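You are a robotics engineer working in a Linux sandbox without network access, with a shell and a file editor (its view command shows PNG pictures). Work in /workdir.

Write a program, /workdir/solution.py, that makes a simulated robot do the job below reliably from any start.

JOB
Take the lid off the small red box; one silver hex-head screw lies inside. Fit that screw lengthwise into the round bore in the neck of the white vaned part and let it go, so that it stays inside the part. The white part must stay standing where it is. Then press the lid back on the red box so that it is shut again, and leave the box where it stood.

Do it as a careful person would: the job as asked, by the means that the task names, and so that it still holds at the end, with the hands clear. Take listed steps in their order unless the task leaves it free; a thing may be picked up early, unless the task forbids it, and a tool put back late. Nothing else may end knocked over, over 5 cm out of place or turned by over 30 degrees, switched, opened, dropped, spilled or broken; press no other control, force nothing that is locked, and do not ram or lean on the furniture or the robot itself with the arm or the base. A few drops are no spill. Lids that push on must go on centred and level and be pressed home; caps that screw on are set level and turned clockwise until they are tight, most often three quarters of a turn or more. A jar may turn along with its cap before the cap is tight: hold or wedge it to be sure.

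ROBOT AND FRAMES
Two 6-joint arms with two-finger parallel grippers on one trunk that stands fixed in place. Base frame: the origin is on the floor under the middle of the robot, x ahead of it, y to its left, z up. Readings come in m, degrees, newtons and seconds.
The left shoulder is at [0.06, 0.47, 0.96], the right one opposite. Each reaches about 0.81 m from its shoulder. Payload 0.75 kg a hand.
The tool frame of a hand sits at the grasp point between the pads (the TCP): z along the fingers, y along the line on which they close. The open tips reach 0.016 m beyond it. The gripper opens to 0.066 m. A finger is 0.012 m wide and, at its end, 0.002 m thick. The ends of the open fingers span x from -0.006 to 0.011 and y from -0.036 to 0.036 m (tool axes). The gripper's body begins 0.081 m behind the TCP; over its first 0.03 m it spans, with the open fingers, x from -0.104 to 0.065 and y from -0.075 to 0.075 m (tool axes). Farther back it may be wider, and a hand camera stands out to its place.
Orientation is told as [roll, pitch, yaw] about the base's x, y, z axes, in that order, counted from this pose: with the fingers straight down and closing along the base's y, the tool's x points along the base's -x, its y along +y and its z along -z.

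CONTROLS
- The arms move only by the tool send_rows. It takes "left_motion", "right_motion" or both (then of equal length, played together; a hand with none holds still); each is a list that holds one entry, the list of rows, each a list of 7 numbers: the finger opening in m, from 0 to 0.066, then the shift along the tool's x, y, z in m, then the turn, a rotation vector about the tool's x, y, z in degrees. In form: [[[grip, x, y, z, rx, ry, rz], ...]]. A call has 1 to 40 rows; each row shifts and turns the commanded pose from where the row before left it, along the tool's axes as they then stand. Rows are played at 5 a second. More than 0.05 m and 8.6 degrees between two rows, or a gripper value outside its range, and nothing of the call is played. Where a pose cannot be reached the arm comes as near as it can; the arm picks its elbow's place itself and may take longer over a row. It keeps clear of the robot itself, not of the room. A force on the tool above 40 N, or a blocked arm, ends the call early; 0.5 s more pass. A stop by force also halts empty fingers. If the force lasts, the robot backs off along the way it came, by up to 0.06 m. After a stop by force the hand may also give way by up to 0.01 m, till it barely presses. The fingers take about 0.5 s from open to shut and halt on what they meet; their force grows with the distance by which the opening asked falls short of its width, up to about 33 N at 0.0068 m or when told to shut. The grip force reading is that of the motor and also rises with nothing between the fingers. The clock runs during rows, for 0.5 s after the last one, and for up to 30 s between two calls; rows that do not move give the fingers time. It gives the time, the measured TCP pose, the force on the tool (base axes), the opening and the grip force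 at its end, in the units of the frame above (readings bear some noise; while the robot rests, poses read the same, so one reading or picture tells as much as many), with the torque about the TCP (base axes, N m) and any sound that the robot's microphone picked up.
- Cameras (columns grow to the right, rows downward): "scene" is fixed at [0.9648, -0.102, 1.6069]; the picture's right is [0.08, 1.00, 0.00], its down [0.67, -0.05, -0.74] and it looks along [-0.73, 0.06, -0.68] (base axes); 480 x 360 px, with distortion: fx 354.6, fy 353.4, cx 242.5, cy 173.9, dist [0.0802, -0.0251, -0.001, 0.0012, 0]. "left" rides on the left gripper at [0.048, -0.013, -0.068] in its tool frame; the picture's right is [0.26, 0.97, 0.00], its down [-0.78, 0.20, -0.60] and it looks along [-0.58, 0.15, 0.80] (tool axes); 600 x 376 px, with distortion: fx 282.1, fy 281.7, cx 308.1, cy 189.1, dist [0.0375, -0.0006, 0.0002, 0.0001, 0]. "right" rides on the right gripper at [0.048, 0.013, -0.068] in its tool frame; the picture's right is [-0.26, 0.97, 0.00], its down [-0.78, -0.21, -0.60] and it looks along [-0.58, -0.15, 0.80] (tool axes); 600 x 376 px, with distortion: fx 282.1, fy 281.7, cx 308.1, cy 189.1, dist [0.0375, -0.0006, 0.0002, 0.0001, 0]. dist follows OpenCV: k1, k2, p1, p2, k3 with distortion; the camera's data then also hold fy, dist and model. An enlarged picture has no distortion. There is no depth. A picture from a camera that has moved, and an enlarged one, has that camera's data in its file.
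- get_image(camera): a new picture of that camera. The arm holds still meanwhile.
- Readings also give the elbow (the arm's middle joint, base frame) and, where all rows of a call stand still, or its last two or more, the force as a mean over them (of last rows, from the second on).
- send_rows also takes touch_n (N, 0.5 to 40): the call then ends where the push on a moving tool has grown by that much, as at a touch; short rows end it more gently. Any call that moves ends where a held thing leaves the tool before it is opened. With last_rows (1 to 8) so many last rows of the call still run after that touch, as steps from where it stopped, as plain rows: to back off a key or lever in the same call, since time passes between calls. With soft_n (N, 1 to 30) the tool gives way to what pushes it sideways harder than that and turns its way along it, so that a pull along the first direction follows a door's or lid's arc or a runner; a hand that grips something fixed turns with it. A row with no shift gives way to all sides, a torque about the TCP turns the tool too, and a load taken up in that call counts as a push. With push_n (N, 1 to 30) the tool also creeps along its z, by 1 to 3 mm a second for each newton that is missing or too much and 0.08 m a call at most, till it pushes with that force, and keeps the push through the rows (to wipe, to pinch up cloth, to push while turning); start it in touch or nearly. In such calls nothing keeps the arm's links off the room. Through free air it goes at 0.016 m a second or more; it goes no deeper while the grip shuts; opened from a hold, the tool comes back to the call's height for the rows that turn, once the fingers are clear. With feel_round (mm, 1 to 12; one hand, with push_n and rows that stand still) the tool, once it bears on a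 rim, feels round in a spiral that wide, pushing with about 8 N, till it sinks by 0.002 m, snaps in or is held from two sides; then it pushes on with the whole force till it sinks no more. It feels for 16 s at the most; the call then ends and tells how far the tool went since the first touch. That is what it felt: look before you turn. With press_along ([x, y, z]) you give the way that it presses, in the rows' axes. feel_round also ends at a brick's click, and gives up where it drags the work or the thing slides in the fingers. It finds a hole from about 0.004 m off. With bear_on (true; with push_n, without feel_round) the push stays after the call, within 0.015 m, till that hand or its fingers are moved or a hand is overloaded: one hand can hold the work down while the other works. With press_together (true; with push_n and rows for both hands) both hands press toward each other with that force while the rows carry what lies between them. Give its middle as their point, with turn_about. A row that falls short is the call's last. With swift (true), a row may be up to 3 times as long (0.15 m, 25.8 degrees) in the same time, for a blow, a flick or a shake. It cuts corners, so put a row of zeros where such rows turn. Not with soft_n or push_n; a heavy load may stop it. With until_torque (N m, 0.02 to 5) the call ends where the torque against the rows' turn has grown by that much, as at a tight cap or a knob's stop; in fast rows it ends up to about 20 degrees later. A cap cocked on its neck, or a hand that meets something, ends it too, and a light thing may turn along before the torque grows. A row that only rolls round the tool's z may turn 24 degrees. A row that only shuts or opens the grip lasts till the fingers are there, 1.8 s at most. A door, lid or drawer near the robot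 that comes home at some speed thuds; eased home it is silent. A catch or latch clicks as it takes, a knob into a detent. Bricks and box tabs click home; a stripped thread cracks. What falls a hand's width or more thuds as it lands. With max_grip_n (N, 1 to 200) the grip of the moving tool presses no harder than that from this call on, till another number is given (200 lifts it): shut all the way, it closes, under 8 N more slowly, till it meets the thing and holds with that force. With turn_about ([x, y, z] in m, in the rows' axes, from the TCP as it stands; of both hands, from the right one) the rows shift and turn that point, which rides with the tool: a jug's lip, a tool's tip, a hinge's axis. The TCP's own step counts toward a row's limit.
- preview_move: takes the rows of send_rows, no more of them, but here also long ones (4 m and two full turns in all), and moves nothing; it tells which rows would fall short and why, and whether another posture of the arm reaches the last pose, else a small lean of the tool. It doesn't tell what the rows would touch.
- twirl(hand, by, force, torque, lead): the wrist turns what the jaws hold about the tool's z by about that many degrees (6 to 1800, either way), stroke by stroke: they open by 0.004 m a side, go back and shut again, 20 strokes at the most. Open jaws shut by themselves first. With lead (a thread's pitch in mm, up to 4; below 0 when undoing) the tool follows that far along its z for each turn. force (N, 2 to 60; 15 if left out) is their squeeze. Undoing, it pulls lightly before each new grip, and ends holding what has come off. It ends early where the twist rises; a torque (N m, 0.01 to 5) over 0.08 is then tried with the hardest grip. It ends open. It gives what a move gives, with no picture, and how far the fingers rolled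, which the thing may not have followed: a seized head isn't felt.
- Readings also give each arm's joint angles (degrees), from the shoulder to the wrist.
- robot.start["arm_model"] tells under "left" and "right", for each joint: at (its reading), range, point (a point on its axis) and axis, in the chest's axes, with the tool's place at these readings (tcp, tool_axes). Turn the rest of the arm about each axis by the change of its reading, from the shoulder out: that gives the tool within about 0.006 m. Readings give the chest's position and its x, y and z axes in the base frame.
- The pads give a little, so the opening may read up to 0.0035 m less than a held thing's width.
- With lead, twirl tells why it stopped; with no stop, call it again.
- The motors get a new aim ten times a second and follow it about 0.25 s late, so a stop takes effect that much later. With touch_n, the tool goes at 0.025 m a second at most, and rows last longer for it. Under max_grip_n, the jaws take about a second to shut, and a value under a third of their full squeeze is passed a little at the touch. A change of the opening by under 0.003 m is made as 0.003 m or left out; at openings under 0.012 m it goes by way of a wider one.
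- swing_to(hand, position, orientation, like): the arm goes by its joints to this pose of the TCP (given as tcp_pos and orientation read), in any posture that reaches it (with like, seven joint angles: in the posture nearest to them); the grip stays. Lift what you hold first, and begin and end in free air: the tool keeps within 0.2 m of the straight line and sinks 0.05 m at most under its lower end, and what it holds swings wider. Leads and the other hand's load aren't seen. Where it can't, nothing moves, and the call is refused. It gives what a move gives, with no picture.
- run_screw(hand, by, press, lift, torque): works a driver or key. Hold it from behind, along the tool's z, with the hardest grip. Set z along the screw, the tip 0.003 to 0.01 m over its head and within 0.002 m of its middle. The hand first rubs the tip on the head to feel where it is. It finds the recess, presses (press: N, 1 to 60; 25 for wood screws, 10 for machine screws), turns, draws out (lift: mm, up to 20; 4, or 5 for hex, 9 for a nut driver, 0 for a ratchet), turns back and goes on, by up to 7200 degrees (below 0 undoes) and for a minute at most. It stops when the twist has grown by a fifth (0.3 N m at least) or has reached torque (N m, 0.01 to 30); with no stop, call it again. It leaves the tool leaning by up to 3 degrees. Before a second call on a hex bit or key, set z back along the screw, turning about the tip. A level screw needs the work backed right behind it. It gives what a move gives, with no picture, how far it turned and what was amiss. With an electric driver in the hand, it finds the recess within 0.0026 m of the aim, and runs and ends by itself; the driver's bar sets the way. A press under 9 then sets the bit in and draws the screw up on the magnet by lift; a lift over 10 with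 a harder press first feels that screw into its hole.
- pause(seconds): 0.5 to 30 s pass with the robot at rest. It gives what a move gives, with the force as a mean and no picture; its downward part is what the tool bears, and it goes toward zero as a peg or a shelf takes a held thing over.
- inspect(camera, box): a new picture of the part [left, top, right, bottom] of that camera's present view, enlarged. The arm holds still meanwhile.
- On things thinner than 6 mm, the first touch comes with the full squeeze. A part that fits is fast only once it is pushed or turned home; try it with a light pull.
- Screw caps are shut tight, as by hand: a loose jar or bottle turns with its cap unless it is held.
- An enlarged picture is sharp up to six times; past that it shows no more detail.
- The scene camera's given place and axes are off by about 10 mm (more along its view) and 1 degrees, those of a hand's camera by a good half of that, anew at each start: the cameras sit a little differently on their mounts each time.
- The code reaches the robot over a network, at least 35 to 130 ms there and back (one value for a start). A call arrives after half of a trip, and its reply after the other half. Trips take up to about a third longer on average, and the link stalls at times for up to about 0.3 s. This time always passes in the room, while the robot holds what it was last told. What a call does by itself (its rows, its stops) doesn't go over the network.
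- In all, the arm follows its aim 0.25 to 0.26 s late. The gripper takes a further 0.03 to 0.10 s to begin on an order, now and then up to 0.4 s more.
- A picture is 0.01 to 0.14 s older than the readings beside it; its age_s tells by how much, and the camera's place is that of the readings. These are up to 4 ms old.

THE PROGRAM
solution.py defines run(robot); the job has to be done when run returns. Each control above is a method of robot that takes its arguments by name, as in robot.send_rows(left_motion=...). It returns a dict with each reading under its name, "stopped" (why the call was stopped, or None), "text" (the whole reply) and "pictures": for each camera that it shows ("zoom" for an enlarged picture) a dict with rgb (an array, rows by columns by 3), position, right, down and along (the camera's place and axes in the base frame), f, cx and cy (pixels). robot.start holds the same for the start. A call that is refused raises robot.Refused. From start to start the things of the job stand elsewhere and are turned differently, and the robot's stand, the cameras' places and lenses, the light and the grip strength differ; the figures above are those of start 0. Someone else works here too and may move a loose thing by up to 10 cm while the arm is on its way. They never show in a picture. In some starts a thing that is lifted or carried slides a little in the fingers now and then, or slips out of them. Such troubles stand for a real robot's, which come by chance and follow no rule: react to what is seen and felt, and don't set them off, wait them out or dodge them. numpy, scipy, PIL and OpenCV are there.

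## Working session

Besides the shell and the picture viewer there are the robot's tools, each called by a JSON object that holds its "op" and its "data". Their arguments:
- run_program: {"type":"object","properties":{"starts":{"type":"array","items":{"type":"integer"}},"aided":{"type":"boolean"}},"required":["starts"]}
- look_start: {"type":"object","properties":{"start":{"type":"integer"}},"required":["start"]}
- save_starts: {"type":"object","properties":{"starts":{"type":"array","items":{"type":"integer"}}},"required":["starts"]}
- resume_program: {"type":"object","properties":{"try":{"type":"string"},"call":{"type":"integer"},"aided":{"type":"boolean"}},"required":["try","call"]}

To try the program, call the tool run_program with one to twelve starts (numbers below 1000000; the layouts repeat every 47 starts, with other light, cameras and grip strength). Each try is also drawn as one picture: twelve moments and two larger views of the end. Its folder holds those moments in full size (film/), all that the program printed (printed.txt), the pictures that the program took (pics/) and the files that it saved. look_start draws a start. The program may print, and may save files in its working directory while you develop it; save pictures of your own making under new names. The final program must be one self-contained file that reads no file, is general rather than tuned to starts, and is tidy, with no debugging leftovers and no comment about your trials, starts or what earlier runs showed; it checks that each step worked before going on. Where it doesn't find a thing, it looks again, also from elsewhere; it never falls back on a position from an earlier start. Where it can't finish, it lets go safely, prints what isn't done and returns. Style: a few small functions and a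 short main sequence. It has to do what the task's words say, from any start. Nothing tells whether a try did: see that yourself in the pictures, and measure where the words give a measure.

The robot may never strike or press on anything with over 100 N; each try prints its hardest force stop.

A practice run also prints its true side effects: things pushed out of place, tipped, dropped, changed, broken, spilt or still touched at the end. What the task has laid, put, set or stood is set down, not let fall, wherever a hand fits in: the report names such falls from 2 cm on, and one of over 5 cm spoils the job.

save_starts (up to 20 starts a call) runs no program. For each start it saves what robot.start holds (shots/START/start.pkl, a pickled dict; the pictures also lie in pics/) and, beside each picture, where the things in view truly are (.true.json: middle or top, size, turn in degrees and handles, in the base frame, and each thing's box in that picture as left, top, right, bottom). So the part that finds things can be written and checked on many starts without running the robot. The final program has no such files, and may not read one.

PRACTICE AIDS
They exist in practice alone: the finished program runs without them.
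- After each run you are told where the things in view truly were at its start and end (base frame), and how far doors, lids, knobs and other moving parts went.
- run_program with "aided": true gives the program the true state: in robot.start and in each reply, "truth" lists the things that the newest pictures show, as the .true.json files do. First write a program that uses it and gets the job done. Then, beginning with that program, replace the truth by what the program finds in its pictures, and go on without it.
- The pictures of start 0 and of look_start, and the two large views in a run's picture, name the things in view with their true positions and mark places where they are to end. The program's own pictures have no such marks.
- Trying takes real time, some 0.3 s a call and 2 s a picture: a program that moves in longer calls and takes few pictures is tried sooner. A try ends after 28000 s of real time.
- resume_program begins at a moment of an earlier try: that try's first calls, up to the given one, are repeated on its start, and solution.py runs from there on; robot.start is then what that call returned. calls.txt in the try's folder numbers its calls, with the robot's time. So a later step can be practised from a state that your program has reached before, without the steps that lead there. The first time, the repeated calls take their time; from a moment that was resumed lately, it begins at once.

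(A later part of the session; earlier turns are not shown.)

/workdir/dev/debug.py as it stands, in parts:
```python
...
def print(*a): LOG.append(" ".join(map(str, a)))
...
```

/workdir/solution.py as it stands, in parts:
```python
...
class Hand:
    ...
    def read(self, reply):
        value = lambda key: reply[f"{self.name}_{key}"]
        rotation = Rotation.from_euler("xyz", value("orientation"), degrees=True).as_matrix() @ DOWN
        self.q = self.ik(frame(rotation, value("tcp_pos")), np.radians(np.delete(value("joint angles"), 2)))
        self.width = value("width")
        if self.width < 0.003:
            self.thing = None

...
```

```bash
cd /workdir && sed -n 1130,1420p solution.py
```

```text
            return place
    return None


def bare_spots(cell, hand, grip, box, margin, within):
    """Places so near the box, and by a margin off the white part, on which this hand can lay what it holds."""
    for spot in places_round(box, 0.02, (0, 30, -30, 60, -60, 90, -90)):
        points = apply(spot, POINTS[hand.thing or "lid"])
        if (distance(spot, box) < within and all(hand.reaches(backed(spot @ grip, by), 0.6 - margin / 3) for by in (0, 0.07))
                and cell.room_for(points, 0.008 * cell.caution, margin) and from_block(points, box, BOX) > 0.01 + 0.02 * cell.caution
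                and (cell.lid is None or from_block(points, cell.lid, LID_BLOCK) > 0.01)
                and from_block(apply(spot @ grip, finger_points(OPEN)), box, BOX) > 0.01 + 0.012 * cell.caution):
            q = handle_posture(cell, hand, spot, grip)
            if q is not None and from_part(body(hand, q), cell.mouth) > margin and cell.gap(apply(spot @ grip, GRIPPER)) > margin / 2.5:
                yield spot


def resting_places(cell, hand):
    """Where to lay what a hand holds; first the places from which a hand can best go on with it."""
    box = aligned(cell.box, hand.pose @ hand.hold)
    onward = list(handle_grips(cell, cell.nearest_first(box), lid_on(box)))
    for margin, within in (0.11, 0.2), (0.06, 0.2), (0.015, 0.2), (0.015, 1):
        spots = list(islice(bare_spots(cell, hand, inv(hand.hold), box, margin, within), 300))
        if hand.thing == "lid":
            yield from (spot for (taker, grip), spot in product(onward, spots) if handle_posture(cell, taker, spot, grip) is not None)
        else:
            yield from (spot for spot in spots if screw_plan(cell, spot, None))
    yield from spots

# ---------------------------------------------------------------- looking for things

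SWEEPS = ((0, 0.06), (0, 0.0), (15, 0.03))    # lean of the hand, and where a row of views begins


def views_from(cell, hand, postures):
    """A view from each of these postures to which there is a way."""
    for posture in postures:
        way = way_to(cell, hand, posture)
        if way:
            follow(cell, hand, way)
            yield hand.look()


def sweep(cell, hand, lean, start):
    """Views of the bench from a row of places above it."""
    places = [(0.28, y * hand.side, 1.09) for y in start + 0.13 * np.arange(3)]
    views = list(views_from(cell, hand, [hand.posture(frame(pointing(0, lean), place)) for place in places]))
    park(cell, hand)
    return views


def spread_out(choices, count):
    """So many of the outlooks, as unlike each other as can be."""
    chosen = sorted(choices, key=lambda choice: norm(choice[0][[3, 5]]))[:1]
    while chosen and len(chosen) < min(count, len(choices)):
        chosen.append(max(choices, key=lambda c: min(norm((c[0] - d[0]) * [2, 2, 2, 1, 1, 0.5]) for d in chosen)))
    return [posture for posture, _ in chosen]


def calibrate_arms(cell, box):
    """Find the errors of the joint readings from views of the box; gives the box's pose, or None, and the views."""
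    sightings = []
    for hand in cell.hands:
        choices = outlooks(cell, hand, apply(box, 0.03 * Z), (0.22, 0.26, 0.3, 0.35, 0.4), PART_TOP)
        for view in views_from(cell, hand, spread_out(choices, 5)):
            found = recognise(view, SHUT_BOX, box)
            sightings += [(view, found[2])] if found else []
        park(cell, hand)
    if min(sum(view.hand is hand for view, _ in sightings) for hand in cell.hands) < 2:
        return None, []
    box, errors, miss = fit_red(sightings, SHUT_BOX, box)
    if miss > 5:
        return None, []
    for hand in cell.hands:
        hand.error = hand.usual_error = errors[hand]
    return box, [view for view, _ in sightings]


def survey(cell):
    """Find the box and the white part, calibrate cameras and arms, and map the bench."""
    views, box, cell.mouth = [], None, None
    for hand in cell.hands:
        hand.settle(hand.posture(home(hand)))
    for row in SWEEPS:
        old = len(views)
        for hand in cell.hands:
            views += sweep(cell, hand, *row)
            calibrate_camera(hand, [view for view in views if view.hand is hand])
        if box is None:
            seen = min(filter(None, (recognise(view, SHUT_BOX) for view in views[old:])), key=lambda found: norm(found[1]), default=None)
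            box, more = calibrate_arms(cell, seen[0]) if seen else (None, [])
        mouth = None if box is None else first(find_mouth(view, box[:3, 3], 0.45) for view in views[::-1])
        if mouth is not None:
            cell.box, cell.mouth = box, np.r_[mouth[:2], PART_TOP]
            cell.free, cell.tall = map_bench(views + more, box, mouth)
            return
    raise Trouble("the red box and the white part were not both found")


def search(cell, hand, target, spot, height=PART_TOP, cost=None):
    """What spot() finds in a view: first from outlooks on the target, then from all over the bench."""
    choices, hand.error = outlooks(cell, hand, target, (0.2, 0.25, 0.3, 0.36), height), hand.usual_error
    postures = ([min(choices, key=cost)[0]] if cost and choices else []) + spread_out(choices, 3)
    found = first(map(spot, views_from(cell, hand, postures)))
    if found is not None:
        return found
    park(cell, hand)
    lookers = [h for h in cell.hands if h.pose[2, 3] > PART_TOP]
    return first(spot(view) for row in SWEEPS for looker in lookers for view in sweep(cell, looker, *row))


def in_the_way(cell, hand, name=None):
    """The bodies that may hide a thing from this hand's camera."""
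    other, red = cell.other(hand), {"box": (cell.box, OPEN_BOX), "lid": (cell.lid, LOOSE_LID)}
    bodies = [apply(other.pose, points) for points in (finger_points(other.width, [1]), finger_points(other.width, [-1]), GRIPPER)]
    bodies += [apply(pose, np.vstack(shape)) for key, (pose, shape) in red.items() if name not in (None, key) and pose is not None]
    thing, camera = red.get(name, [None])[0], hand.pose @ hand.camera
    if name is not None and (thing is None or (camera - thing)[:2, 3] @ (cell.mouth - thing[:3, 3])[:2] > 0):
        bodies += [cell.mouth + piece for piece in PART]
    return bodies + [apply(hand.pose, hand.load)]


def find_part(cell, hand, cost):
    """Look where the white part stands now; gives whether that is elsewhere than before."""
    before = cell.scene.mouth if cell.scene else cell.mouth
    mouth = search(cell, hand, cell.mouth, lambda view: find_mouth(view, before, 0.14, in_the_way(cell, view.hand)), cost=cost)
    if mouth is None:
        raise Trouble("the white part is not to be seen")
    moved = cell.stirred or norm((mouth - before)[:2]) > 0.022
    if moved:
        cell.mouth, cell.scene, cell.stirred = np.r_[mouth[:2], PART_TOP], None, False
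    return moved


def check_part(cell, hand, pose, within=0.12):
    """Before a hand takes up a pose near the white part, see that the part still stands where it did."""
    near = hand.posture(pose)
    cost = lambda choice: norm((choice[0] - near) * [2, 2, 2, 1, 1, 0.5]) + 3 * norm((choice[1] - cell.mouth)[:2])
    if near is not None and from_part(body(hand, near), cell.mouth) < within and find_part(cell, hand, cost):
        raise Trouble("the white part has been moved")


def locate(cell, hand, name, rotation, length=0.17):
    """Go close to the box or the lid, turned as the hand will work, and see just where it is from there."""
    known, shape = getattr(cell, name), LOOSE_LID if name == "lid" else SHUT_BOX if cell.covered else OPEN_BOX
    target, hand.error = apply(known, 0.01 * Z if name == "lid" else 0.035 * Z), hand.usual_error
    spot = lambda view: recognise(view, shape, known, in_the_way(cell, view.hand, name))
    askew = (view_pose(hand, turn(cell.dice.normal(size=3), 8) @ rotation, target, length + 0.02) for _ in range(12))
    travel(cell, hand, view_pose(hand, rotation, target, length))
    close = spot(hand.look())
    if not close:
        close = first(map(spot, islice(views_from(cell, hand, (cell.posture(hand, pose, OPEN) for pose in askew)), 3)))
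        travel(cell, hand, view_pose(hand, rotation, target, length))
    found = close or search(cell, hand, target, spot)
    if found is None:
        raise Trouble(f"the {name} is not to be seen")
    pose = aligned(found[0], known)
    twist = yaw_of(inv(known) @ pose)
    setattr(cell, name, pose)
    if not close or distance(found[0], known) > 0.035 or abs(twist) > 20:
        raise Trouble(f"the {name} is not where it was")
    hand.error = found[1]


def locate_loose_lid(cell, hand, rotation):
    """Go close to the box, turned as the hand will work, and see where the lid lies that has fallen onto it."""
    askew = turn(cell.dice.normal(size=3), 4) @ rotation
    travel(cell, hand, view_pose(hand, askew, apply(cell.box, 0.035 * Z), 0.2))
    shifts = (0, 0), (0.02, 0), (-0.02, 0), (0, 0.02), (0, -0.02)
    found = fit_lid_on_rim(hand.look(), cell.box, in_the_way(cell, hand, "box"), shifts)
    if found is None:
        raise Trouble("the lid is not to be seen")
    cell.box, offset = found
    return lid_on(cell.box @ offset)


def spot_lid(cell, view):
    """The lid's pose if this view shows it on the bench beside the box."""
    found = recognise(view, LOOSE_LID, None, in_the_way(cell, view.hand, "lid"))
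    return found[0] if found and from_block(apply(found[0], POINTS["lid"] + 0.02 * Z), cell.box, BOX) > -0.01 else None


def screw_on_bench(cell, view):
    places = view.onto(np.argwhere(np.ones_like(view.valid))[:, ::-1], TABLE)
    bare = (lookup(cell.free, places) > 0.004) & (norm(places - view.pose[:3, 3], axis=1) < 0.5)
    mask = bare.reshape(view.valid.shape) & view.clear(in_the_way(cell, view.hand, "screw") + [cell.mouth + np.vstack(PART)])
    return find_screw(view, TABLE, mask)


def spot_screw(cell, view):
    """The screw's pose if this view shows it, in the open box or on the bench."""
    found = recognise(view, OPEN_BOX, cell.box, in_the_way(cell, view.hand, "box"))
    if found:
        box, view.hand.error = aligned(found[0], cell.box), found[1]
        inside = [view.covered(apply(box, slab(*BOX[:2] - WALL, 0.003, heights)), 0) for heights in ([BOX[2]], [FLOOR, HEAD])]
        screw = find_screw(view, TABLE + FLOOR, inside[0] & inside[1] & view.clear())
        screw = find_upright_screw(view, box, inside[0] & view.clear()) if screw is None else screw
        if screw is not None:
            cell.box = box
            return screw
    view.hand.error = view.hand.usual_error
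    return screw_on_bench(cell, view)


def overhead(target):
    """A cost that prefers the outlooks straight above a target."""
    return lambda choice: norm((choice[1] - target) * [1, 1, 0.3])


def oblique(target, dice):
    """A cost that prefers the outlooks that see a target from the side, and not always the same one."""
    return lambda choice: norm((choice[1] - target) * [1, 1, 2.5]) * dice.uniform(1, 1.2)


def see_mouth(cell, hand, pose):
    """A close view of the bore's mouth, from behind a pose for putting the screw in, and the mouth's place in it."""
    travel(cell, hand, mouth_view(hand, pose, cell.mouth))
    view = hand.look()
    return view, find_mouth(view, cell.mouth, 0.03, in_the_way(cell, hand))

# ---------------------------------------------------------------- taking and laying down

def pinch(hand, thing, grip, widths):
    hand.relax()
    hand.jaws(0)
    if not widths[0] < hand.width < widths[1]:
        raise Trouble(f"the fingers missed the {thing}")
    hand.thing, hand.hold = thing, inv(grip)


def let_go(hand, width=OPEN):
    hand.relax()
    hand.thing = None
    hand.jaws(width)
    hand.move(backed(hand.pose, 0.06))


def lid_pose(cell, name):
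    return cell.lid if name == "lid" else lid_on(cell.box)


def reach_for(cell, hand, name, grip, width):
    """Bring open fingers to a grip, given in the lid's frame, on the box or on the lid that lies on the bench."""
    goal = lid_pose(cell, name) @ grip
    check_part(cell, hand, goal)
    if name == "box" and cell.covered and not cell.shut:
        goal = locate_loose_lid(cell, hand, goal[:3, :3]) @ grip
    else:
        locate(cell, hand, name, goal[:3, :3])
        goal = lid_pose(cell, name) @ grip
    hand.jaws(width)
    hand.move(backed(goal, 0.03), trim=1)
    hand.move(goal, 0.008, trim=2)


def take_handle(cell, hand, name, grip):
    """Pinch the lid's handle by its ends."""
    reach_for(cell, hand, name, grip, OPEN)
    pinch(hand, "lid", grip, 2 * HANDLE[1] + np.array([-0.005, 0.005]))
    cell.home, cell.lid = cell.box if cell.home is None else cell.home, None


def lay_down(cell, hand):
    """Lay what a hand holds on a bare place of the bench."""
    grip = inv(hand.hold)
    ways = lambda: ((spot, way_to(cell, hand, hand.posture(backed(spot @ grip, 0.07)))) for spot in islice(resting_places(cell, hand), 16))
    spot, way = planned(cell, lambda: first(pair for pair in ways() if pair[1]), f"there is no bare place for the {hand.thing}")
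    follow(cell, hand, way)
    hand.move(backed(spot @ grip, 0.02))
    hand.move(shifted(spot @ grip, -0.003 * Z), 0.006)
    setattr(cell, hand.thing, spot)
    let_go(hand, OPEN if hand.thing == "lid" else NARROW)


def lift_lid(cell, name):
    """Take the loose lid off the box or off the bench; gives the hand that holds it."""
    hand, grip = planned(cell, lambda: carrier(cell, lid_pose(cell, name)), "no hand reaches the lid")
    take_handle(cell, hand, name, grip)
    hand.move(shifted(hand.pose, 0.025 * Z), 0.005)
    return hand


def carry_box(cell, place):
    """Carry the shut box by its handle, just above the bench, to a new place."""
    hand, grip = planned(cell, lambda: carrier(cell, lid_on(cell.box), lid_on(place)), "no hand can carry the box")
    take_handle(cell, hand, "box", grip)
    hand.move(shifted(hand.pose, 0.005 * Z), 0.005)
    hand.move(shifted(lid_on(place) @ grip, 0.005 * Z), 0.012)
    hand.move(lid_on(place) @ grip, 0.005, trim=1)
    if not cell.shut:
        raise Trouble("the lid came off while the box was carried")
```

```bash
cd /workdir && sed -n 1420,1720p solution.py; python3 -m pyflakes solution.py 2>&1 | head
```

```text
        raise Trouble("the lid came off while the box was carried")
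    cell.box = place
    let_go(hand)


# ---------------------------------------------------------------- opening the box

STROKES = ((5, 0), (8, 0), (9, 0), (9, 0)) + ((9, 0.01), (9, -0.01)) * 3    # force in N, and the place along the wall


def pry(cell, holder, push, inward):
    """Press a fingertip on the box's wall and work it up under the lid's rim, which the other hand feels; then draw back."""
    holder.move(shifted(push, -0.012 * inward), trim=1)
    holder.move(push, 0.005, trim=1)
    lifter, across, along = cell.other(holder), np.cross(Z, inward), (holder.aim[:3, :3].T @ inward).tolist()
    lifted = lifter.pose[2, 3] + 0.005
    for force, aside in STROKES:
        shift = (aside - (holder.pose - push)[:3, 3] @ across) * across + 0.004 * Z * (lifter.pose[2, 3] < lifted)
        holder.play([holder.ik(shifted(holder.aim, share * shift), holder.q) for share in (0.5, 1)], push_n=force, press_along=along)
        shoved = (holder.pose - push)[:3, 3] @ inward
        if not cell.shut or lifter.thing is None or shoved > 0.03:
            break
    holder.aim = holder.fk(holder.q + holder.pushing(force * inward, apply(holder.pose, TIP)))
    raised = shifted(holder.pose, 0.008 * Z * (not cell.shut))
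    for back in (0.003, shoved + 0.012):
        holder.move(shifted(raised, -back * inward), 0.01)
    holder.settle(holder.q)
    return shoved


def pop_lid(cell):
    """One hand holds the lid up by its handle while the other pries at the box's end wall."""
    complaint = "the two hands cannot both reach the box"
    place = planned(cell, lambda: cell.box if opening_plan(cell, cell.box) else working_place(cell), complaint)
    if place is not cell.box:
        carry_box(cell, place)
    lifter, grip, push, inward = planned(cell, lambda: opening_plan(cell, cell.box), complaint)
    holder = cell.other(lifter)
    take_handle(cell, lifter, "box", grip)
    check_part(cell, holder, cell.box @ push)
    locate(cell, holder, "box", (cell.box @ push)[:3, :3], 0.22)
    box, held_at, inward = cell.box, lifter.pose, cell.box[:3, :3] @ inward
    holder.jaws(NARROW)
    for lower in (0.003, 0.008, 0.003):
        lifter.move(shifted(held_at, 0.003 * Z))
        moved = (lifter.pose - held_at)[:3, 3]
        cell.box = shifted(box, moved * [1, 1, 0])
        shoved = pry(cell, holder, shifted(box @ push, moved - lower * Z), inward)
        if lifter.thing is None:
            raise Trouble("the handle slipped from the fingers")
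        lifter.settle(lifter.command)
        if not cell.shut:
            cell.box = shifted(cell.box, max(shoved - 0.005, 0) * inward)
            lifter.move(backed(lifter.pose, 0.025), 0.005)
            return
    raise Trouble("the lid did not come off")


def find_lid(cell):
    """The lid's pose on the bench, looked for if it has slipped from the fingers; None if it does not lie there."""
    if cell.lid is None:
        cell.lid = search(cell, cell.nearest_first(cell.box)[0], cell.box[:3, 3], partial(spot_lid, cell))
    return cell.lid


# ---------------------------------------------------------------- the screw

def look_for_screw(cell):
    """The screw's pose: in the box, or on the bench as seen from close above it; None if it does not show."""
    for _ in range(3):
        near = cell.box if cell.screw is None else cell.screw
        looker, target = cell.nearest_first(near)[0], apply(near, 0.02 * Z)
        park(cell, cell.other(looker))
        cell.screw = search(cell, looker, target, partial(spot_screw, cell), TABLE + 0.08, overhead(target))
        if cell.screw is None:
            break
        if distance(cell.screw, near) < 0.04 or cell.screw[2, 3] > TABLE:
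            return cell.screw
    return None


def slide_box(cell, screw):
    """Slide the open box by one of its walls to where the screw in it is in reach."""
    place, hand, grip = planned(cell, lambda: sliding_plan(cell, screw), "no hand reaches the screw")
    reach_for(cell, hand, "box", grip, NARROW)
    hand.jaws(0)
    hand.move(lid_on(place) @ grip, 0.01)
    cell.box = place
    let_go(hand, NARROW)


def take_screw(cell, screw):
    """Pick the screw up by its shank."""
    box = cell.box if screw[2, 3] > TABLE else None
    try:
        hand, grip = planned(cell, lambda: screw_plan(cell, screw, box) or screw_plan(cell, screw, box, False), "no hand reaches the screw")
    except Trouble:
        if box is not None:
            slide_box(cell, screw)
        raise
    check_part(cell, hand, screw @ grip)
    if box is None:
        travel(cell, hand, view_pose(hand, (screw @ grip)[:3, :3], screw[:3, 3], 0.17))
        closer = screw_on_bench(cell, hand.look())
        if closer is not None and distance(closer, screw) < 0.02 and abs(yaw_of(inv(screw) @ closer)) < 25:
            screw = closer
    else:
        locate(cell, hand, "box", (screw @ grip)[:3, :3])
        screw = cell.box @ inv(box) @ screw
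    goal = screw @ grip
    hand.jaws(PINCH)
    hand.move(backed(goal, 0.05), trim=2)
    hand.move(goal, 0.006, trim=2)
    pinch(hand, "screw", grip, (0.005, 0.021))
    cell.screw, cell.offered = None, False
    hand.move(shifted(hand.pose, 0.06 * Z), 0.01)


def drop_screw(cell, hand):
    """Lower the screw that a hand holds into the bore, and let it go."""
    try:
        pose = planned(cell, lambda: insertion(cell, hand, inv(hand.hold)), "this hand does not reach the bore")
    except Trouble:
        park(cell, hand)
        lay_down(cell, hand)
        raise
    check_part(cell, hand, mouth_view(hand, pose, cell.mouth), 1)
    mouth = see_mouth(cell, hand, pose)[1]
    if mouth is None:
        raise Trouble("the bore is not to be seen")
    goal = shifted(pose, mouth)
    above_rim = lambda pose, gap: shifted(pose, max(mouth[2] + gap - apply(pose, hand.load)[:, 2].min(), 0) * Z)
    hand.move(above_rim(hand.pose, 0.02))
    cell.offered = True
    hand.move(above_rim(goal, 0.012), trim=2)
    hand.move(goal, 0.006, trim=1)
    miss = (hand.pose - goal)[:3, 3]
    if hand.thing is None or norm(miss[:2]) > 0.008 or miss[2] > 0.005:
        raise Trouble("the screw did not enter the bore")
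    hand.relax()
    for width in (NARROW, 0) * 6:
        if hand.thing:
            hand.jaws(width)
    if hand.thing:
        raise Trouble("the screw does not leave the fingers")
    hand.move(shifted(hand.pose, 0.03 * Z))
    hand.jaws(OPEN)
    view, mouth = see_mouth(cell, hand, pose)
    if mouth is not None and not mouth_is_clear(view, mouth):
        raise Trouble("the screw has not gone down the bore")


# ---------------------------------------------------------------- shutting the box

def fetch_lid(cell):
    """See just where the box is, then take the lid with the same hand: from the bench, or from where it lies loose on the box."""
    if find_lid(cell) is None:
        return lift_lid(cell, "box")
    try:
        hand, grip, cell.lid = planned(cell, lambda: shutting_plan(cell), "no hand reaches both the lid and the box")
    except Trouble:
        park(cell, lift_lid(cell, "lid"))
        raise
    check_part(cell, hand, lid_on(cell.box) @ grip)
    locate(cell, hand, "box", (cell.box @ grip)[:3, :3])
    error_at_box = hand.error
    take_handle(cell, hand, "lid", grip)
    hand.move(backed(hand.pose, 0.018), 0.008)
    hand.error = error_at_box
    return hand


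def see_held_lid(cell, hand):
    """See how the lid sits in the fingers, from where it hides the box behind it; gives how far it has slid."""
    goal, taken = lid_on(cell.box) @ inv(hand.hold), hand.hold
    ray = apply(goal, hand.camera[:3, 3]) - lid_on(cell.box)[:3, 3]
    travel(cell, hand, shifted(goal, 0.045 * ray / norm(ray)))
    hand.hold = fit_held_lid(hand.look(), taken)
    return distance(hand.hold, taken)


def press_on(cell, hand, goal):
    """Set the lid on the rim and press, ever harder, till it snaps."""
    hand.move(shifted(goal, 0.007 * Z), 0.008, trim=1)
    hand.move(shifted(goal, -0.003 * Z), 0.004)
    rest = hand.q
    for force in (6, 10, 14):
        if not cell.shut:
            hand.play([rest + hand.pushing(-force * Z, goal[:3, 3])] * 2)


def snap_on(cell, hand):
    """Press the lid on; where it does not snap, the other hand's camera tells how far off the middle it lies.
    A lid that has slid in the fingers is soon left on the rim, to be taken anew."""
    slid = see_held_lid(cell, hand) > 0.005
    looker, target = cell.other(hand), apply(cell.box, 0.03 * Z)
    spot = lambda view: fit_lid_on_rim(view, cell.box, in_the_way(cell, view.hand, "box"))
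    for attempt in range(6):
        press_on(cell, hand, lid_on(cell.box) @ inv(hand.hold))
        if cell.shut or (slid and attempt > 0):
            let_go(hand)
            break
        hand.relax()
        found = search(cell, looker, target, spot, TABLE + 0.08, oblique(target, cell.dice))
        if found is None:
            break
        cell.box = levelled(hand.pose @ hand.hold @ inv(found[1]))
        hand.move(shifted(hand.pose, 0.006 * Z), 0.006)
    if not cell.shut:
        raise Trouble("the lid did not snap on")


# ---------------------------------------------------------------- the job

def take_lid_off(cell):
    if cell.shut:
        pop_lid(cell)
    if cell.holding("lid"):
        lay_down(cell, cell.holding("lid"))
    if find_lid(cell) is None:
        lay_down(cell, lift_lid(cell, "box"))


def fit_screw(cell):
    """Bring the screw into the bore; one that has left the fingers over the bore, and shows nowhere else, is in the part."""
    if not cell.holding("screw"):
        screw = look_for_screw(cell)
        if screw is None and cell.offered:
            print("The screw was not seen to go down the bore, but it shows nowhere else.")
            return
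        if screw is None:
            raise Trouble("the screw is not to be seen")
        take_screw(cell, screw)
    if not cell.holding("screw"):
        raise Trouble("the screw slipped from the fingers")
    drop_screw(cell, cell.holding("screw"))


def put_lid_on(cell):
    if not cell.shut:
        snap_on(cell, cell.holding("lid") or fetch_lid(cell))


def put_box_back(cell):
    put_lid_on(cell)
    for _ in range(3 * (cell.home is not None)):
        hand, grip = planned(cell, lambda: carrier(cell, lid_on(cell.box)), "no hand reaches the box")
        locate(cell, hand, "box", (cell.box @ grip)[:3, :3])
        place = planned(cell, lambda: home_place(cell), "no hand can carry the box")
        if place is cell.box:
            return
        carry_box(cell, place)


def clear_hands(cell):
    """Free the hands and draw them clear; the shut box is set down, a loose lid is laid aside, the screw is kept."""
    for hand in sorted(cell.hands, key=lambda hand: bool(hand.thing)):
        hand.settle(hand.q)
        if hand.thing == "lid" and cell.shut:
            hand.move(shifted(hand.pose, (TABLE + BOX[2] - (hand.pose @ hand.hold)[2, 3]) * Z), 0.004)
            let_go(hand)
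        elif hand.thing and hand.pose[2, 3] < PART_TOP + 0.05:
            hand.move(shifted(hand.pose, 0.03 * Z), 0.008)
        elif hand.pose[2, 3] < TABLE + 0.08:
            let_go(hand, min(hand.width + 0.006, OPEN))
        hand.error = hand.usual_error
        if hand.thing == "lid":
            lay_down(cell, hand)
        park(cell, hand)


def withdraw(cell):
    if cell.holding("screw"):
        lay_down(cell, cell.holding("screw"))
    clear_hands(cell)


def persist(cell, step, attempts=7):
    """Try a step till it works; gives whether it did."""
    for _ in range(attempts):
        try:
            step(cell)
            return True
        except Trouble as trouble:
            print(f"{step.__name__}: {trouble}")
        if step is not clear_hands:
            persist(cell, clear_hands, 3)
    return False


def run(robot):
    cell, to_do = Cell(robot), [survey, take_lid_off, fit_screw, put_lid_on, put_box_back]
    while to_do and persist(cell, to_do[0]):
        to_do.pop(0)
    if not persist(cell, withdraw, 3):
        to_do.append(withdraw)
    print("Not done: " + ", ".join(step.__name__ for step in to_do) if to_do else "Done.")
python3.13: No module named pyflakes
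```

```bash
cd /workdir && cp solution.py dev/final_142.py && python3 - <<'E'
import ast,builtins,re
src=open('solution.py').read()
t=ast.parse(src)
defs=set()
for n in t.body:
    if isinstance(n,(ast.FunctionDef,ast.ClassDef)): defs.add(n.name)
    elif isinstance(n,ast.Assign):
        for x in ast.walk(n.targets[0]):
            if isinstance(x,ast.Name): defs.add(x.id)
    elif isinstance(n,(ast.Import,ast.ImportFrom)):
        for a in n.names: defs.add((a.asname or a.name).split('.')[0])
loads={n.id for n in ast.walk(t) if isinstance(n,ast.Name) and isinstance(n.ctx,ast.Load)}
stores={n.id for n in ast.walk(t) if isinstance(n,ast.Name) and isinstance(n.ctx,ast.Store)}|{a.arg for n in ast.walk(t) if isinstance(n,ast.arguments) for a in n.args+n.kwonlyargs+([n.vararg] if n.vararg else [])+([n.kwarg] if n.kwarg else [])}|{n.name for n in ast.walk(t) if isinstance(n,(ast.FunctionDef,ast.ExceptHandler)) and n.name}
print('unused',defs-loads); print('undefined',loads-defs-stores-set(dir(builtins)))
attrs={n.attr for n in ast.walk(t) if isinstance(n,ast.Attribute)}
print('unused methods',[m.name for c in t.body if isinstance(c,ast.ClassDef) for m in c.body if isinstance(m,ast.FunctionDef) and m.name not in attrs])
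print('max len',max(map(len,src.splitlines())))
E
```

```text
unused {'run'}
undefined set()
unused methods ['__init__', '__init__', '__init__', '__init__']
max len 144
```

{"op": "run_program", "data": {"starts": [312,313,314,315,316,317,318,319,320,321,322,323]}}

```text
start 312: the program ran to its end; ended at 437 s after 238 calls; force stops 0; side effects: none; picture: runs/142_start312/film.png
truly, at the start (base frame, m): parts box middle [0.43, -0.097, 0.802], turned -90.0 degrees; calibration master middle [0.475, 0.125, 0.86], turned 24.0 degrees; parts box lid middle [0.43, -0.097, 0.835], turned -90.0 degrees; data plug middle [0.6, 0.176, 1.226], turned -120.0 degrees; green data cable middle [0.604, 0.241, 1.241]; wing nut middle [0.37, 0.253, 0.79], turned -90.0 degrees; swirler casting middle [0.61, -0.235, 0.86], turned 170.0 degrees; swirler casting middle [0.62, -0.095, 0.86], turned -170.0 degrees
truly, at the end (base frame, m): parts box middle [0.432, -0.104, 0.802], turned -90.0 degrees; calibration master middle [0.475, 0.125, 0.86], turned 24.0 degrees; green data cable middle [0.604, 0.241, 1.241]; data plug middle [0.6, 0.176, 1.226], turned -120.0 degrees; parts box lid middle [0.432, -0.104, 0.835], turned -90.0 degrees; swirler casting middle [0.61, -0.235, 0.86], turned 170.0 degrees
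truly, parts that move: spray can button slides from 0 (shut) to 4 (open) mm: -0 at the start, -0 to -0 on the way, -0 at the end
Done.

start 313: the program ran to its end; ended at 1173 s after 499 calls; force stops 0; side effects: none; picture: runs/142_start313/film.png
truly, at the start (base frame, m): parts box middle [0.48, 0.027, 0.802], turned -90.0 degrees; calibration master middle [0.46, 0.187, 0.86], turned 7.0 degrees; parts box lid middle [0.48, 0.027, 0.835], turned -90.0 degrees; data plug middle [0.65, 0.276, 1.226], turned -120.0 degrees; wing nut middle [0.42, 0.377, 0.79], turned -90.0 degrees; trigger plug middle [0.659, 0.281, 1.268], turned -120.0 degrees; camera box data socket middle [0.679, 0.259, 1.226], slid to -0.0 (shut 0.0, open 0.0); green data cable middle [0.654, 0.341, 1.241]; grey trigger cable middle [0.654, 0.332, 1.27]; camera box trigger socket middle [0.687, 0.265, 1.268], slid to 0.0 (shut 0.0, open 0.0)
truly, at the end (base frame, m): parts box middle [0.432, -0.026, 0.802], turned -39.0 degrees; calibration master middle [0.46, 0.187, 0.86], turned 7.0 degrees; wing nut middle [0.42, 0.377, 0.79], turned -90.0 degrees; green data cable middle [0.654, 0.341, 1.241]; data plug middle [0.65, 0.276, 1.226], turned -120.0 degrees; grey trigger cable middle [0.654, 0.332, 1.27]; trigger plug middle [0.659, 0.281, 1.268], turned -120.0 degrees; camera box data socket middle [0.679, 0.259, 1.226], slid to -0.0 (shut 0.0, open 0.0)
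truly, parts that move: camera box data socket slides from 0 (shut) to 0 (open) mm: -0 at the start, -0 to -0 on the way, -0 at the end; camera box trigger socket slides from 0 (shut) to 0 (open) mm: 0 at the start, 0 to 0 on the way, 0 at the end
take_lid_off: stopped in row 1 (right hand): the held thing left the tool; the commanded pose is now the measured one
take_lid_off: the left hand has no clear way
take_lid_off: the left hand has no clear way
take_lid_off: the left hand has no clear way
take_lid_off: the left hand has no clear way
take_lid_off: the left hand has no clear way
take_lid_off: the left hand has no clear way
Not done: take_lid_off, fit_screw, put_lid_on, put_box_back

start 314: the program ran to its end; ended at 500 s after 245 calls; force stops 0; side effects: none; picture: runs/142_start314/film.png
truly, at the start (base frame, m): parts box middle [0.38, -0.087, 0.802], turned -90.0 degrees; calibration master middle [0.333, 0.167, 0.86], turned -18.0 degrees; parts box lid middle [0.38, -0.087, 0.835], turned -90.0 degrees; wing nut middle [0.32, 0.263, 0.79], turned -90.0 degrees; swirler casting middle [0.57, 0.055, 0.86], turned -170.0 degrees; swirler casting middle [0.56, -0.085, 0.86], turned 170.0 degrees
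truly, at the end (base frame, m): parts box middle [0.383, -0.082, 0.802], turned -89.0 degrees; calibration master middle [0.333, 0.167, 0.86], turned -18.0 degrees; wing nut middle [0.32, 0.263, 0.79], turned -90.0 degrees; parts box lid middle [0.383, -0.082, 0.835], turned -89.0 degrees
fit_screw: stopped in row 7 (right hand): the held thing left the tool; the commanded pose is now the measured one
fit_screw: stopped in row 6 (right hand): the held thing left the tool; the commanded pose is now the measured one
Done.

start 315: the program ran to its end; ended at 398 s after 201 calls; force stops 0; side effects: none; picture: runs/142_start315/film.png
truly, at the start (base frame, m): parts box middle [0.43, -0.234, 0.802], turned -90.0 degrees; calibration master middle [0.375, -0.003, 0.86], turned -166.0 degrees; black link cable middle [0.657, 0.439, 1.161]; green data cable middle [0.604, 0.341, 1.241]; data plug middle [0.6, 0.276, 1.226], turned -120.0 degrees; parts box lid middle [0.43, -0.234, 0.835], turned -90.0 degrees; camera box data socket middle [0.629, 0.259, 1.226], slid to -0.0 (shut 0.0, open 0.0); spray can button middle [0.605, 0.665, 0.927], slid to -0.0 (shut 0.0, open 0.004); black scanner lead middle [0.712, 0.497, 0.937]; matting spray can middle [0.605, 0.665, 0.848], turned -90.0 degrees; scanner box middle [0.755, 0.292, 1.23], turned -120.0 degrees; swirler casting middle [0.61, -0.135, 0.86], turned 170.0 degrees
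truly, at the end (base frame, m): parts box middle [0.429, -0.234, 0.802], turned -90.0 degrees; calibration master middle [0.375, -0.003, 0.86], turned -166.0 degrees; parts box lid middle [0.429, -0.234, 0.835], turned -90.0 degrees; green data cable middle [0.604, 0.341, 1.241]; data plug middle [0.6, 0.276, 1.226], turned -120.0 degrees; camera box data socket middle [0.629, 0.259, 1.226], slid to -0.0 (shut 0.0, open 0.0); black link cable middle [0.657, 0.439, 1.161]; wing nut middle [0.37, 0.116, 0.79], turned -90.0 degrees
truly, parts that move: camera box data socket slides from 0 (shut) to 0 (open) mm: -0 at the start, -0 to -0 on the way, -0 at the end; spray can button slides from 0 (shut) to 4 (open) mm: -0 at the start, -0 to -0 on the way, -0 at the end
Done.

start 316: the program ran to its end; ended at 485 s after 241 calls; force stops 0; side effects: none; picture: runs/142_start316/film.png
truly, at the start (base frame, m): parts box middle [0.43, -0.141, 0.802], turned -90.0 degrees; calibration master middle [0.469, 0.104, 0.86], turned -176.0 degrees; parts box lid middle [0.43, -0.141, 0.835], turned -90.0 degrees; wing nut middle [0.37, 0.209, 0.79], turned -90.0 degrees; trigger plug middle [0.609, 0.281, 1.268], turned -120.0 degrees; swirler casting middle [0.61, -0.135, 0.86], turned 170.0 degrees; grey trigger cable middle [0.604, 0.332, 1.27]
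truly, at the end (base frame, m): parts box middle [0.431, -0.139, 0.802], turned -90.0 degrees; calibration master middle [0.506, 0.141, 0.86], turned -175.0 degrees; grey trigger cable middle [0.604, 0.332, 1.27]; trigger plug middle [0.609, 0.281, 1.268], turned -120.0 degrees; wing nut middle [0.37, 0.209, 0.79], turned -90.0 degrees; parts box lid middle [0.431, -0.139, 0.835], turned -90.0 degrees
take_lid_off: the white part has been moved
Done.

start 317: the program ran to its end; ended at 435 s after 243 calls; force stops 0; side effects: none; picture: runs/142_start317/film.png
truly, at the start (base frame, m): parts box middle [0.43, -0.133, 0.802], turned -90.0 degrees; calibration master middle [0.513, 0.076, 0.86], turned 1.0 degrees; parts box lid middle [0.43, -0.133, 0.835], turned -90.0 degrees; data plug middle [0.6, 0.226, 1.226], turned -120.0 degrees; wing nut middle [0.37, 0.217, 0.79], turned -90.0 degrees; green data cable middle [0.604, 0.291, 1.241]; swirler casting middle [0.61, -0.185, 0.86], turned 170.0 degrees
truly, at the end (base frame, m): parts box middle [0.429, -0.132, 0.802], turned -90.0 degrees; calibration master middle [0.513, 0.076, 0.86], turned 1.0 degrees; green data cable middle [0.604, 0.291, 1.241]; data plug middle [0.6, 0.226, 1.226], turned -120.0 degrees; wing nut middle [0.37, 0.217, 0.79], turned -90.0 degrees; parts box lid middle [0.429, -0.132, 0.835], turned -90.0 degrees
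Done.

start 318: the program ran to its end; ended at 399 s after 186 calls; force stops 0; side effects: none; picture: runs/142_start318/film.png
truly, at the start (base frame, m): parts box middle [0.48, -0.106, 0.802], turned -90.0 degrees; calibration master middle [0.467, 0.152, 0.86], turned -89.0 degrees; parts box lid middle [0.48, -0.106, 0.835], turned -90.0 degrees; wing nut middle [0.42, 0.244, 0.79], turned -90.0 degrees; data plug middle [0.65, 0.276, 1.226], turned -120.0 degrees
truly, at the end (base frame, m): parts box middle [0.481, -0.113, 0.802], turned -90.0 degrees; calibration master middle [0.467, 0.152, 0.86], turned -89.0 degrees; wing nut middle [0.42, 0.244, 0.79], turned -90.0 degrees; green data cable middle [0.654, 0.341, 1.241]; data plug middle [0.65, 0.276, 1.226], turned -120.0 degrees; parts box lid middle [0.481, -0.113, 0.835], turned -90.0 degrees
Done.

start 319: the program ran to its end; ended at 546 s after 306 calls; force stops 0; side effects: none; picture: runs/142_start319/film.png
truly, at the start (base frame, m): parts box middle [0.43, -0.082, 0.802], turned -90.0 degrees; calibration master middle [0.446, 0.108, 0.86], turned -44.0 degrees; parts box lid middle [0.43, -0.082, 0.835], turned -90.0 degrees; wing nut middle [0.37, 0.268, 0.79], turned -90.0 degrees; swirler casting middle [0.62, 0.055, 0.86], turned -170.0 degrees; swirler casting middle [0.61, -0.085, 0.86], turned 170.0 degrees
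truly, at the end (base frame, m): parts box middle [0.432, -0.083, 0.802], turned -90.0 degrees; calibration master middle [0.467, 0.046, 0.86], turned -45.0 degrees; parts box lid middle [0.432, -0.083, 0.835], turned -90.0 degrees
truly, parts that move: camera box data socket slides from 0 (shut) to 0 (open) mm: -0 at the start, -0 to -0 on the way, -0 at the end; camera box trigger socket slides from 0 (shut) to 0 (open) mm: 0 at the start, 0 to 0 on the way, 0 at the end
take_lid_off: the white part has been moved
Done.

start 320: the program ran to its end; ended at 801 s after 357 calls; force stops 0; side effects: none; picture: runs/142_start320/film.png
truly, at the start (base frame, m): parts box middle [0.38, 0.081, 0.802], turned -90.0 degrees; calibration master middle [0.435, 0.383, 0.86], turned -174.0 degrees; data plug middle [0.55, 0.326, 1.226], turned -120.0 degrees; green data cable middle [0.554, 0.391, 1.241]; grey trigger cable middle [0.554, 0.382, 1.27]; wing nut middle [0.32, 0.431, 0.79], turned -90.0 degrees; scanner box middle [0.705, 0.342, 1.23], turned -120.0 degrees; batch card middle [0.55, -0.67, 0.891], turned -85.0 degrees; parts box lid middle [0.38, 0.081, 0.835], turned -90.0 degrees
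truly, at the end (base frame, m): parts box middle [0.375, 0.081, 0.802], turned -90.0 degrees; boxed bolt middle [0.373, -0.063, 0.808], turned 160.0 degrees; calibration master middle [0.435, 0.383, 0.86], turned -174.0 degrees; data plug middle [0.55, 0.326, 1.226], turned -120.0 degrees; green data cable middle [0.554, 0.391, 1.241]; grey trigger cable middle [0.554, 0.382, 1.27]; wing nut middle [0.32, 0.431, 0.79], turned -90.0 degrees; parts box lid middle [0.496, 0.185, 0.79], turned -89.0 degrees
fit_screw: stopped in row 6 (left hand): the held thing left the tool; the commanded pose is now the measured one
fit_screw: this hand does not reach the bore
fit_screw: this hand does not reach the bore
fit_screw: stopped in row 1 (left hand): the held thing left the tool; the commanded pose is now the measured one
fit_screw: the box is not where it was
fit_screw: the screw is not to be seen
fit_screw: the screw is not to be seen
Not done: fit_screw, put_lid_on, put_box_back

start 321: the program ran to its end; ended at 404 s after 199 calls; force stops 0; side effects: none; picture: runs/142_start321/film.png
truly, at the start (base frame, m): parts box middle [0.38, -0.125, 0.802], turned -90.0 degrees; calibration master middle [0.325, 0.11, 0.86], turned -93.0 degrees; parts box lid middle [0.38, -0.125, 0.835], turned -90.0 degrees; wing nut middle [0.32, 0.225, 0.79], turned -90.0 degrees; swirler casting middle [0.56, -0.135, 0.86], turned 170.0 degrees; swirler casting middle [0.57, 0.005, 0.86], turned -170.0 degrees
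truly, at the end (base frame, m): parts box middle [0.38, -0.124, 0.802], turned -90.0 degrees; calibration master middle [0.325, 0.11, 0.86], turned -93.0 degrees; wing nut middle [0.32, 0.225, 0.79], turned -90.0 degrees; parts box lid middle [0.38, -0.124, 0.835], turned -90.0 degrees
Done.

start 322: the program ran to its end; ended at 462 s after 233 calls; force stops 2, the hardest at 40 N; side effects: none; picture: runs/142_start322/film.png
truly, at the start (base frame, m): parts box middle [0.48, -0.065, 0.802], turned -90.0 degrees; calibration master middle [0.404, 0.184, 0.86], turned 148.0 degrees; parts box lid middle [0.48, -0.065, 0.835], turned -90.0 degrees; data plug middle [0.65, 0.226, 1.226], turned -120.0 degrees; wing nut middle [0.42, 0.285, 0.79], turned -90.0 degrees; green data cable middle [0.654, 0.291, 1.241]
truly, at the end (base frame, m): parts box middle [0.479, -0.065, 0.802], turned -90.0 degrees; calibration master middle [0.404, 0.184, 0.86], turned 148.0 degrees; wing nut middle [0.42, 0.285, 0.79], turned -90.0 degrees; green data cable middle [0.654, 0.291, 1.241]; data plug middle [0.65, 0.226, 1.226], turned -120.0 degrees
take_lid_off: stopped in row 1 (right hand): the force on the tool passed its limit at 40 N (the readings are from after the stop); the commanded pose is now the measured one
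take_lid_off: stopped in row 2 (right hand): the force on the tool passed its limit at 40 N (the readings are from after the stop); the commanded pose is now the measured one
Done.

start 323: the program ran to its end; ended at 1691 s after 590 calls; force stops 0; side effects: none; picture: runs/142_start323/film.png
truly, at the start (base frame, m): parts box middle [0.43, 0.052, 0.802], turned -90.0 degrees; calibration master middle [0.353, 0.188, 0.86], turned 97.0 degrees; data plug middle [0.6, 0.276, 1.226], turned -120.0 degrees; green data cable middle [0.604, 0.341, 1.241]; trigger plug middle [0.609, 0.281, 1.268], turned -120.0 degrees; grey trigger cable middle [0.604, 0.332, 1.27]; camera box data socket middle [0.629, 0.259, 1.226], slid to -0.0 (shut 0.0, open 0.0); parts box lid middle [0.43, 0.052, 0.835], turned -90.0 degrees; camera box trigger socket middle [0.637, 0.265, 1.268], slid to 0.0 (shut 0.0, open 0.0); wing nut middle [0.37, 0.402, 0.79], turned -90.0 degrees; swirler casting middle [0.61, -0.135, 0.86], turned 170.0 degrees; swirler casting middle [0.62, 0.005, 0.86], turned -170.0 degrees
truly, at the end (base frame, m): parts box middle [0.432, 0.054, 0.802], turned -90.0 degrees; calibration master middle [0.437, 0.233, 0.86], turned 96.0 degrees; wing nut middle [0.37, 0.402, 0.79], turned -90.0 degrees; data plug middle [0.6, 0.276, 1.226], turned -120.0 degrees; grey trigger cable middle [0.604, 0.332, 1.27]; trigger plug middle [0.609, 0.281, 1.268], turned -120.0 degrees; camera box data socket middle [0.629, 0.259, 1.226], slid to -0.0 (shut 0.0, open 0.0); camera box trigger socket middle [0.637, 0.265, 1.268], slid to 0.0 (shut 0.0, open 0.0)
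truly, parts that move: camera box data socket slides from 0 (shut) to 0 (open) mm: -0 at the start, -0 to -0 on the way, -0 at the end; camera box trigger socket slides from 0 (shut) to 0 (open) mm: 0 at the start, 0 to 0 on the way, 0 at the end
survey: the red box and the white part were not both found
survey: the red box and the white part were not both found
Done.
```

```bash
cd /workdir && cat runs/142_start313/calls.txt | cut -c1-170 | sed -n 60,200p
```

```text
60 175.8 s get_image
61 176.9 s send_rows
62 177.0 s get_image
63 177.9 s send_rows
64 178.0 s get_image
65 179.1 s send_rows
66 179.9 s send_rows
67 181.3 s send_rows
68 182.1 s send_rows
69 182.9 s send_rows
70 183.7 s send_rows
71 185.2 s send_rows
72 186.2 s send_rows
73 188.2 s send_rows
74 189.0 s send_rows
75 189.8 s send_rows
76 190.7 s send_rows
77 192.5 s send_rows
78 193.7 s send_rows
79 202.4 s send_rows
80 203.6 s send_rows
81 211.4 s send_rows
82 211.5 s get_image
83 212.8 s send_rows
84 212.9 s get_image
85 214.0 s send_rows
86 214.1 s get_image
87 216.1 s send_rows
88 216.2 s get_image
89 217.5 s send_rows
90 218.3 s send_rows
91 219.8 s send_rows
92 220.7 s send_rows
93 221.5 s send_rows
94 222.4 s send_rows
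95 223.9 s send_rows
96 232.5 s send_rows
97 232.6 s get_image
98 235.0 s send_rows
99 235.1 s get_image
100 236.6 s send_rows
101 236.7 s get_image
102 238.3 s send_rows
103 238.4 s get_image
104 240.1 s send_rows
105 240.2 s get_image
106 241.9 s send_rows
107 242.0 s get_image
108 243.8 s send_rows
109 243.9 s get_image
110 245.6 s send_rows
111 245.7 s get_image
112 247.0 s send_rows
113 247.1 s get_image
114 248.2 s send_rows
115 249.0 s send_rows
116 250.4 s send_rows
117 251.2 s send_rows
118 252.4 s send_rows
119 253.4 s send_rows
120 254.4 s send_rows
121 255.4 s send_rows
122 256.5 s send_rows
123 257.5 s send_rows
124 258.5 s send_rows
125 259.5 s send_rows
126 260.5 s send_rows
127 261.5 s send_rows
128 262.5 s send_rows
129 263.3 s send_rows
130 264.7 s send_rows
131 265.5 s swing_to
132 266.4 s swing_to
133 267.2 s send_rows
134 268.0 s send_rows
135 268.8 s send_rows
136 270.0 s send_rows
137 271.0 s send_rows
138 272.1 s send_rows
139 273.0 s send_rows
140 274.0 s send_rows
141 275.0 s send_rows
142 276.0 s send_rows
143 277.0 s send_rows
144 278.0 s send_rows
145 279.1 s send_rows
146 280.1 s send_rows
147 281.1 s send_rows
148 281.9 s send_rows
149 283.3 s send_rows
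150 284.1 s swing_to
151 284.9 s swing_to
152 285.8 s send_rows
153 286.8 s send_rows
154 288.0 s send_rows
155 288.8 s send_rows
156 289.8 s send_rows
157 290.8 s send_rows
158 291.8 s send_rows
159 292.8 s send_rows
160 293.8 s send_rows
161 294.8 s send_rows
162 295.8 s send_rows
163 296.8 s send_rows
164 297.9 s send_rows
165 298.9 s send_rows
166 299.9 s send_rows
167 300.8 s swing_to
168 301.6 s send_rows
169 303.2 s send_rows
170 304.6 s send_rows
171 313.4 s send_rows
172 319.0 s send_rows
173 320.9 s send_rows
174 321.7 s swing_to
175 322.5 s send_rows
176 323.5 s send_rows
177 324.7 s send_rows
178 330.8 s send_rows
179 332.4 s send_rows
180 339.4 s send_rows
181 339.4 s get_image
182 348.8 s send_rows
183 351.5 s send_rows
184 351.6 s get_image
185 360.4 s send_rows
186 363.0 s send_rows
187 363.1 s get_image
188 372.0 s send_rows
189 373.4 s send_rows
190 379.2 s send_rows
191 379.3 s get_image
192 382.7 s send_rows
193 382.8 s get_image
194 385.6 s send_rows
195 385.7 s get_image
196 387.2 s send_rows
197 393.0 s send_rows
198 393.1 s get_image
199 396.3 s send_rows
200 396.4 s get_image
```

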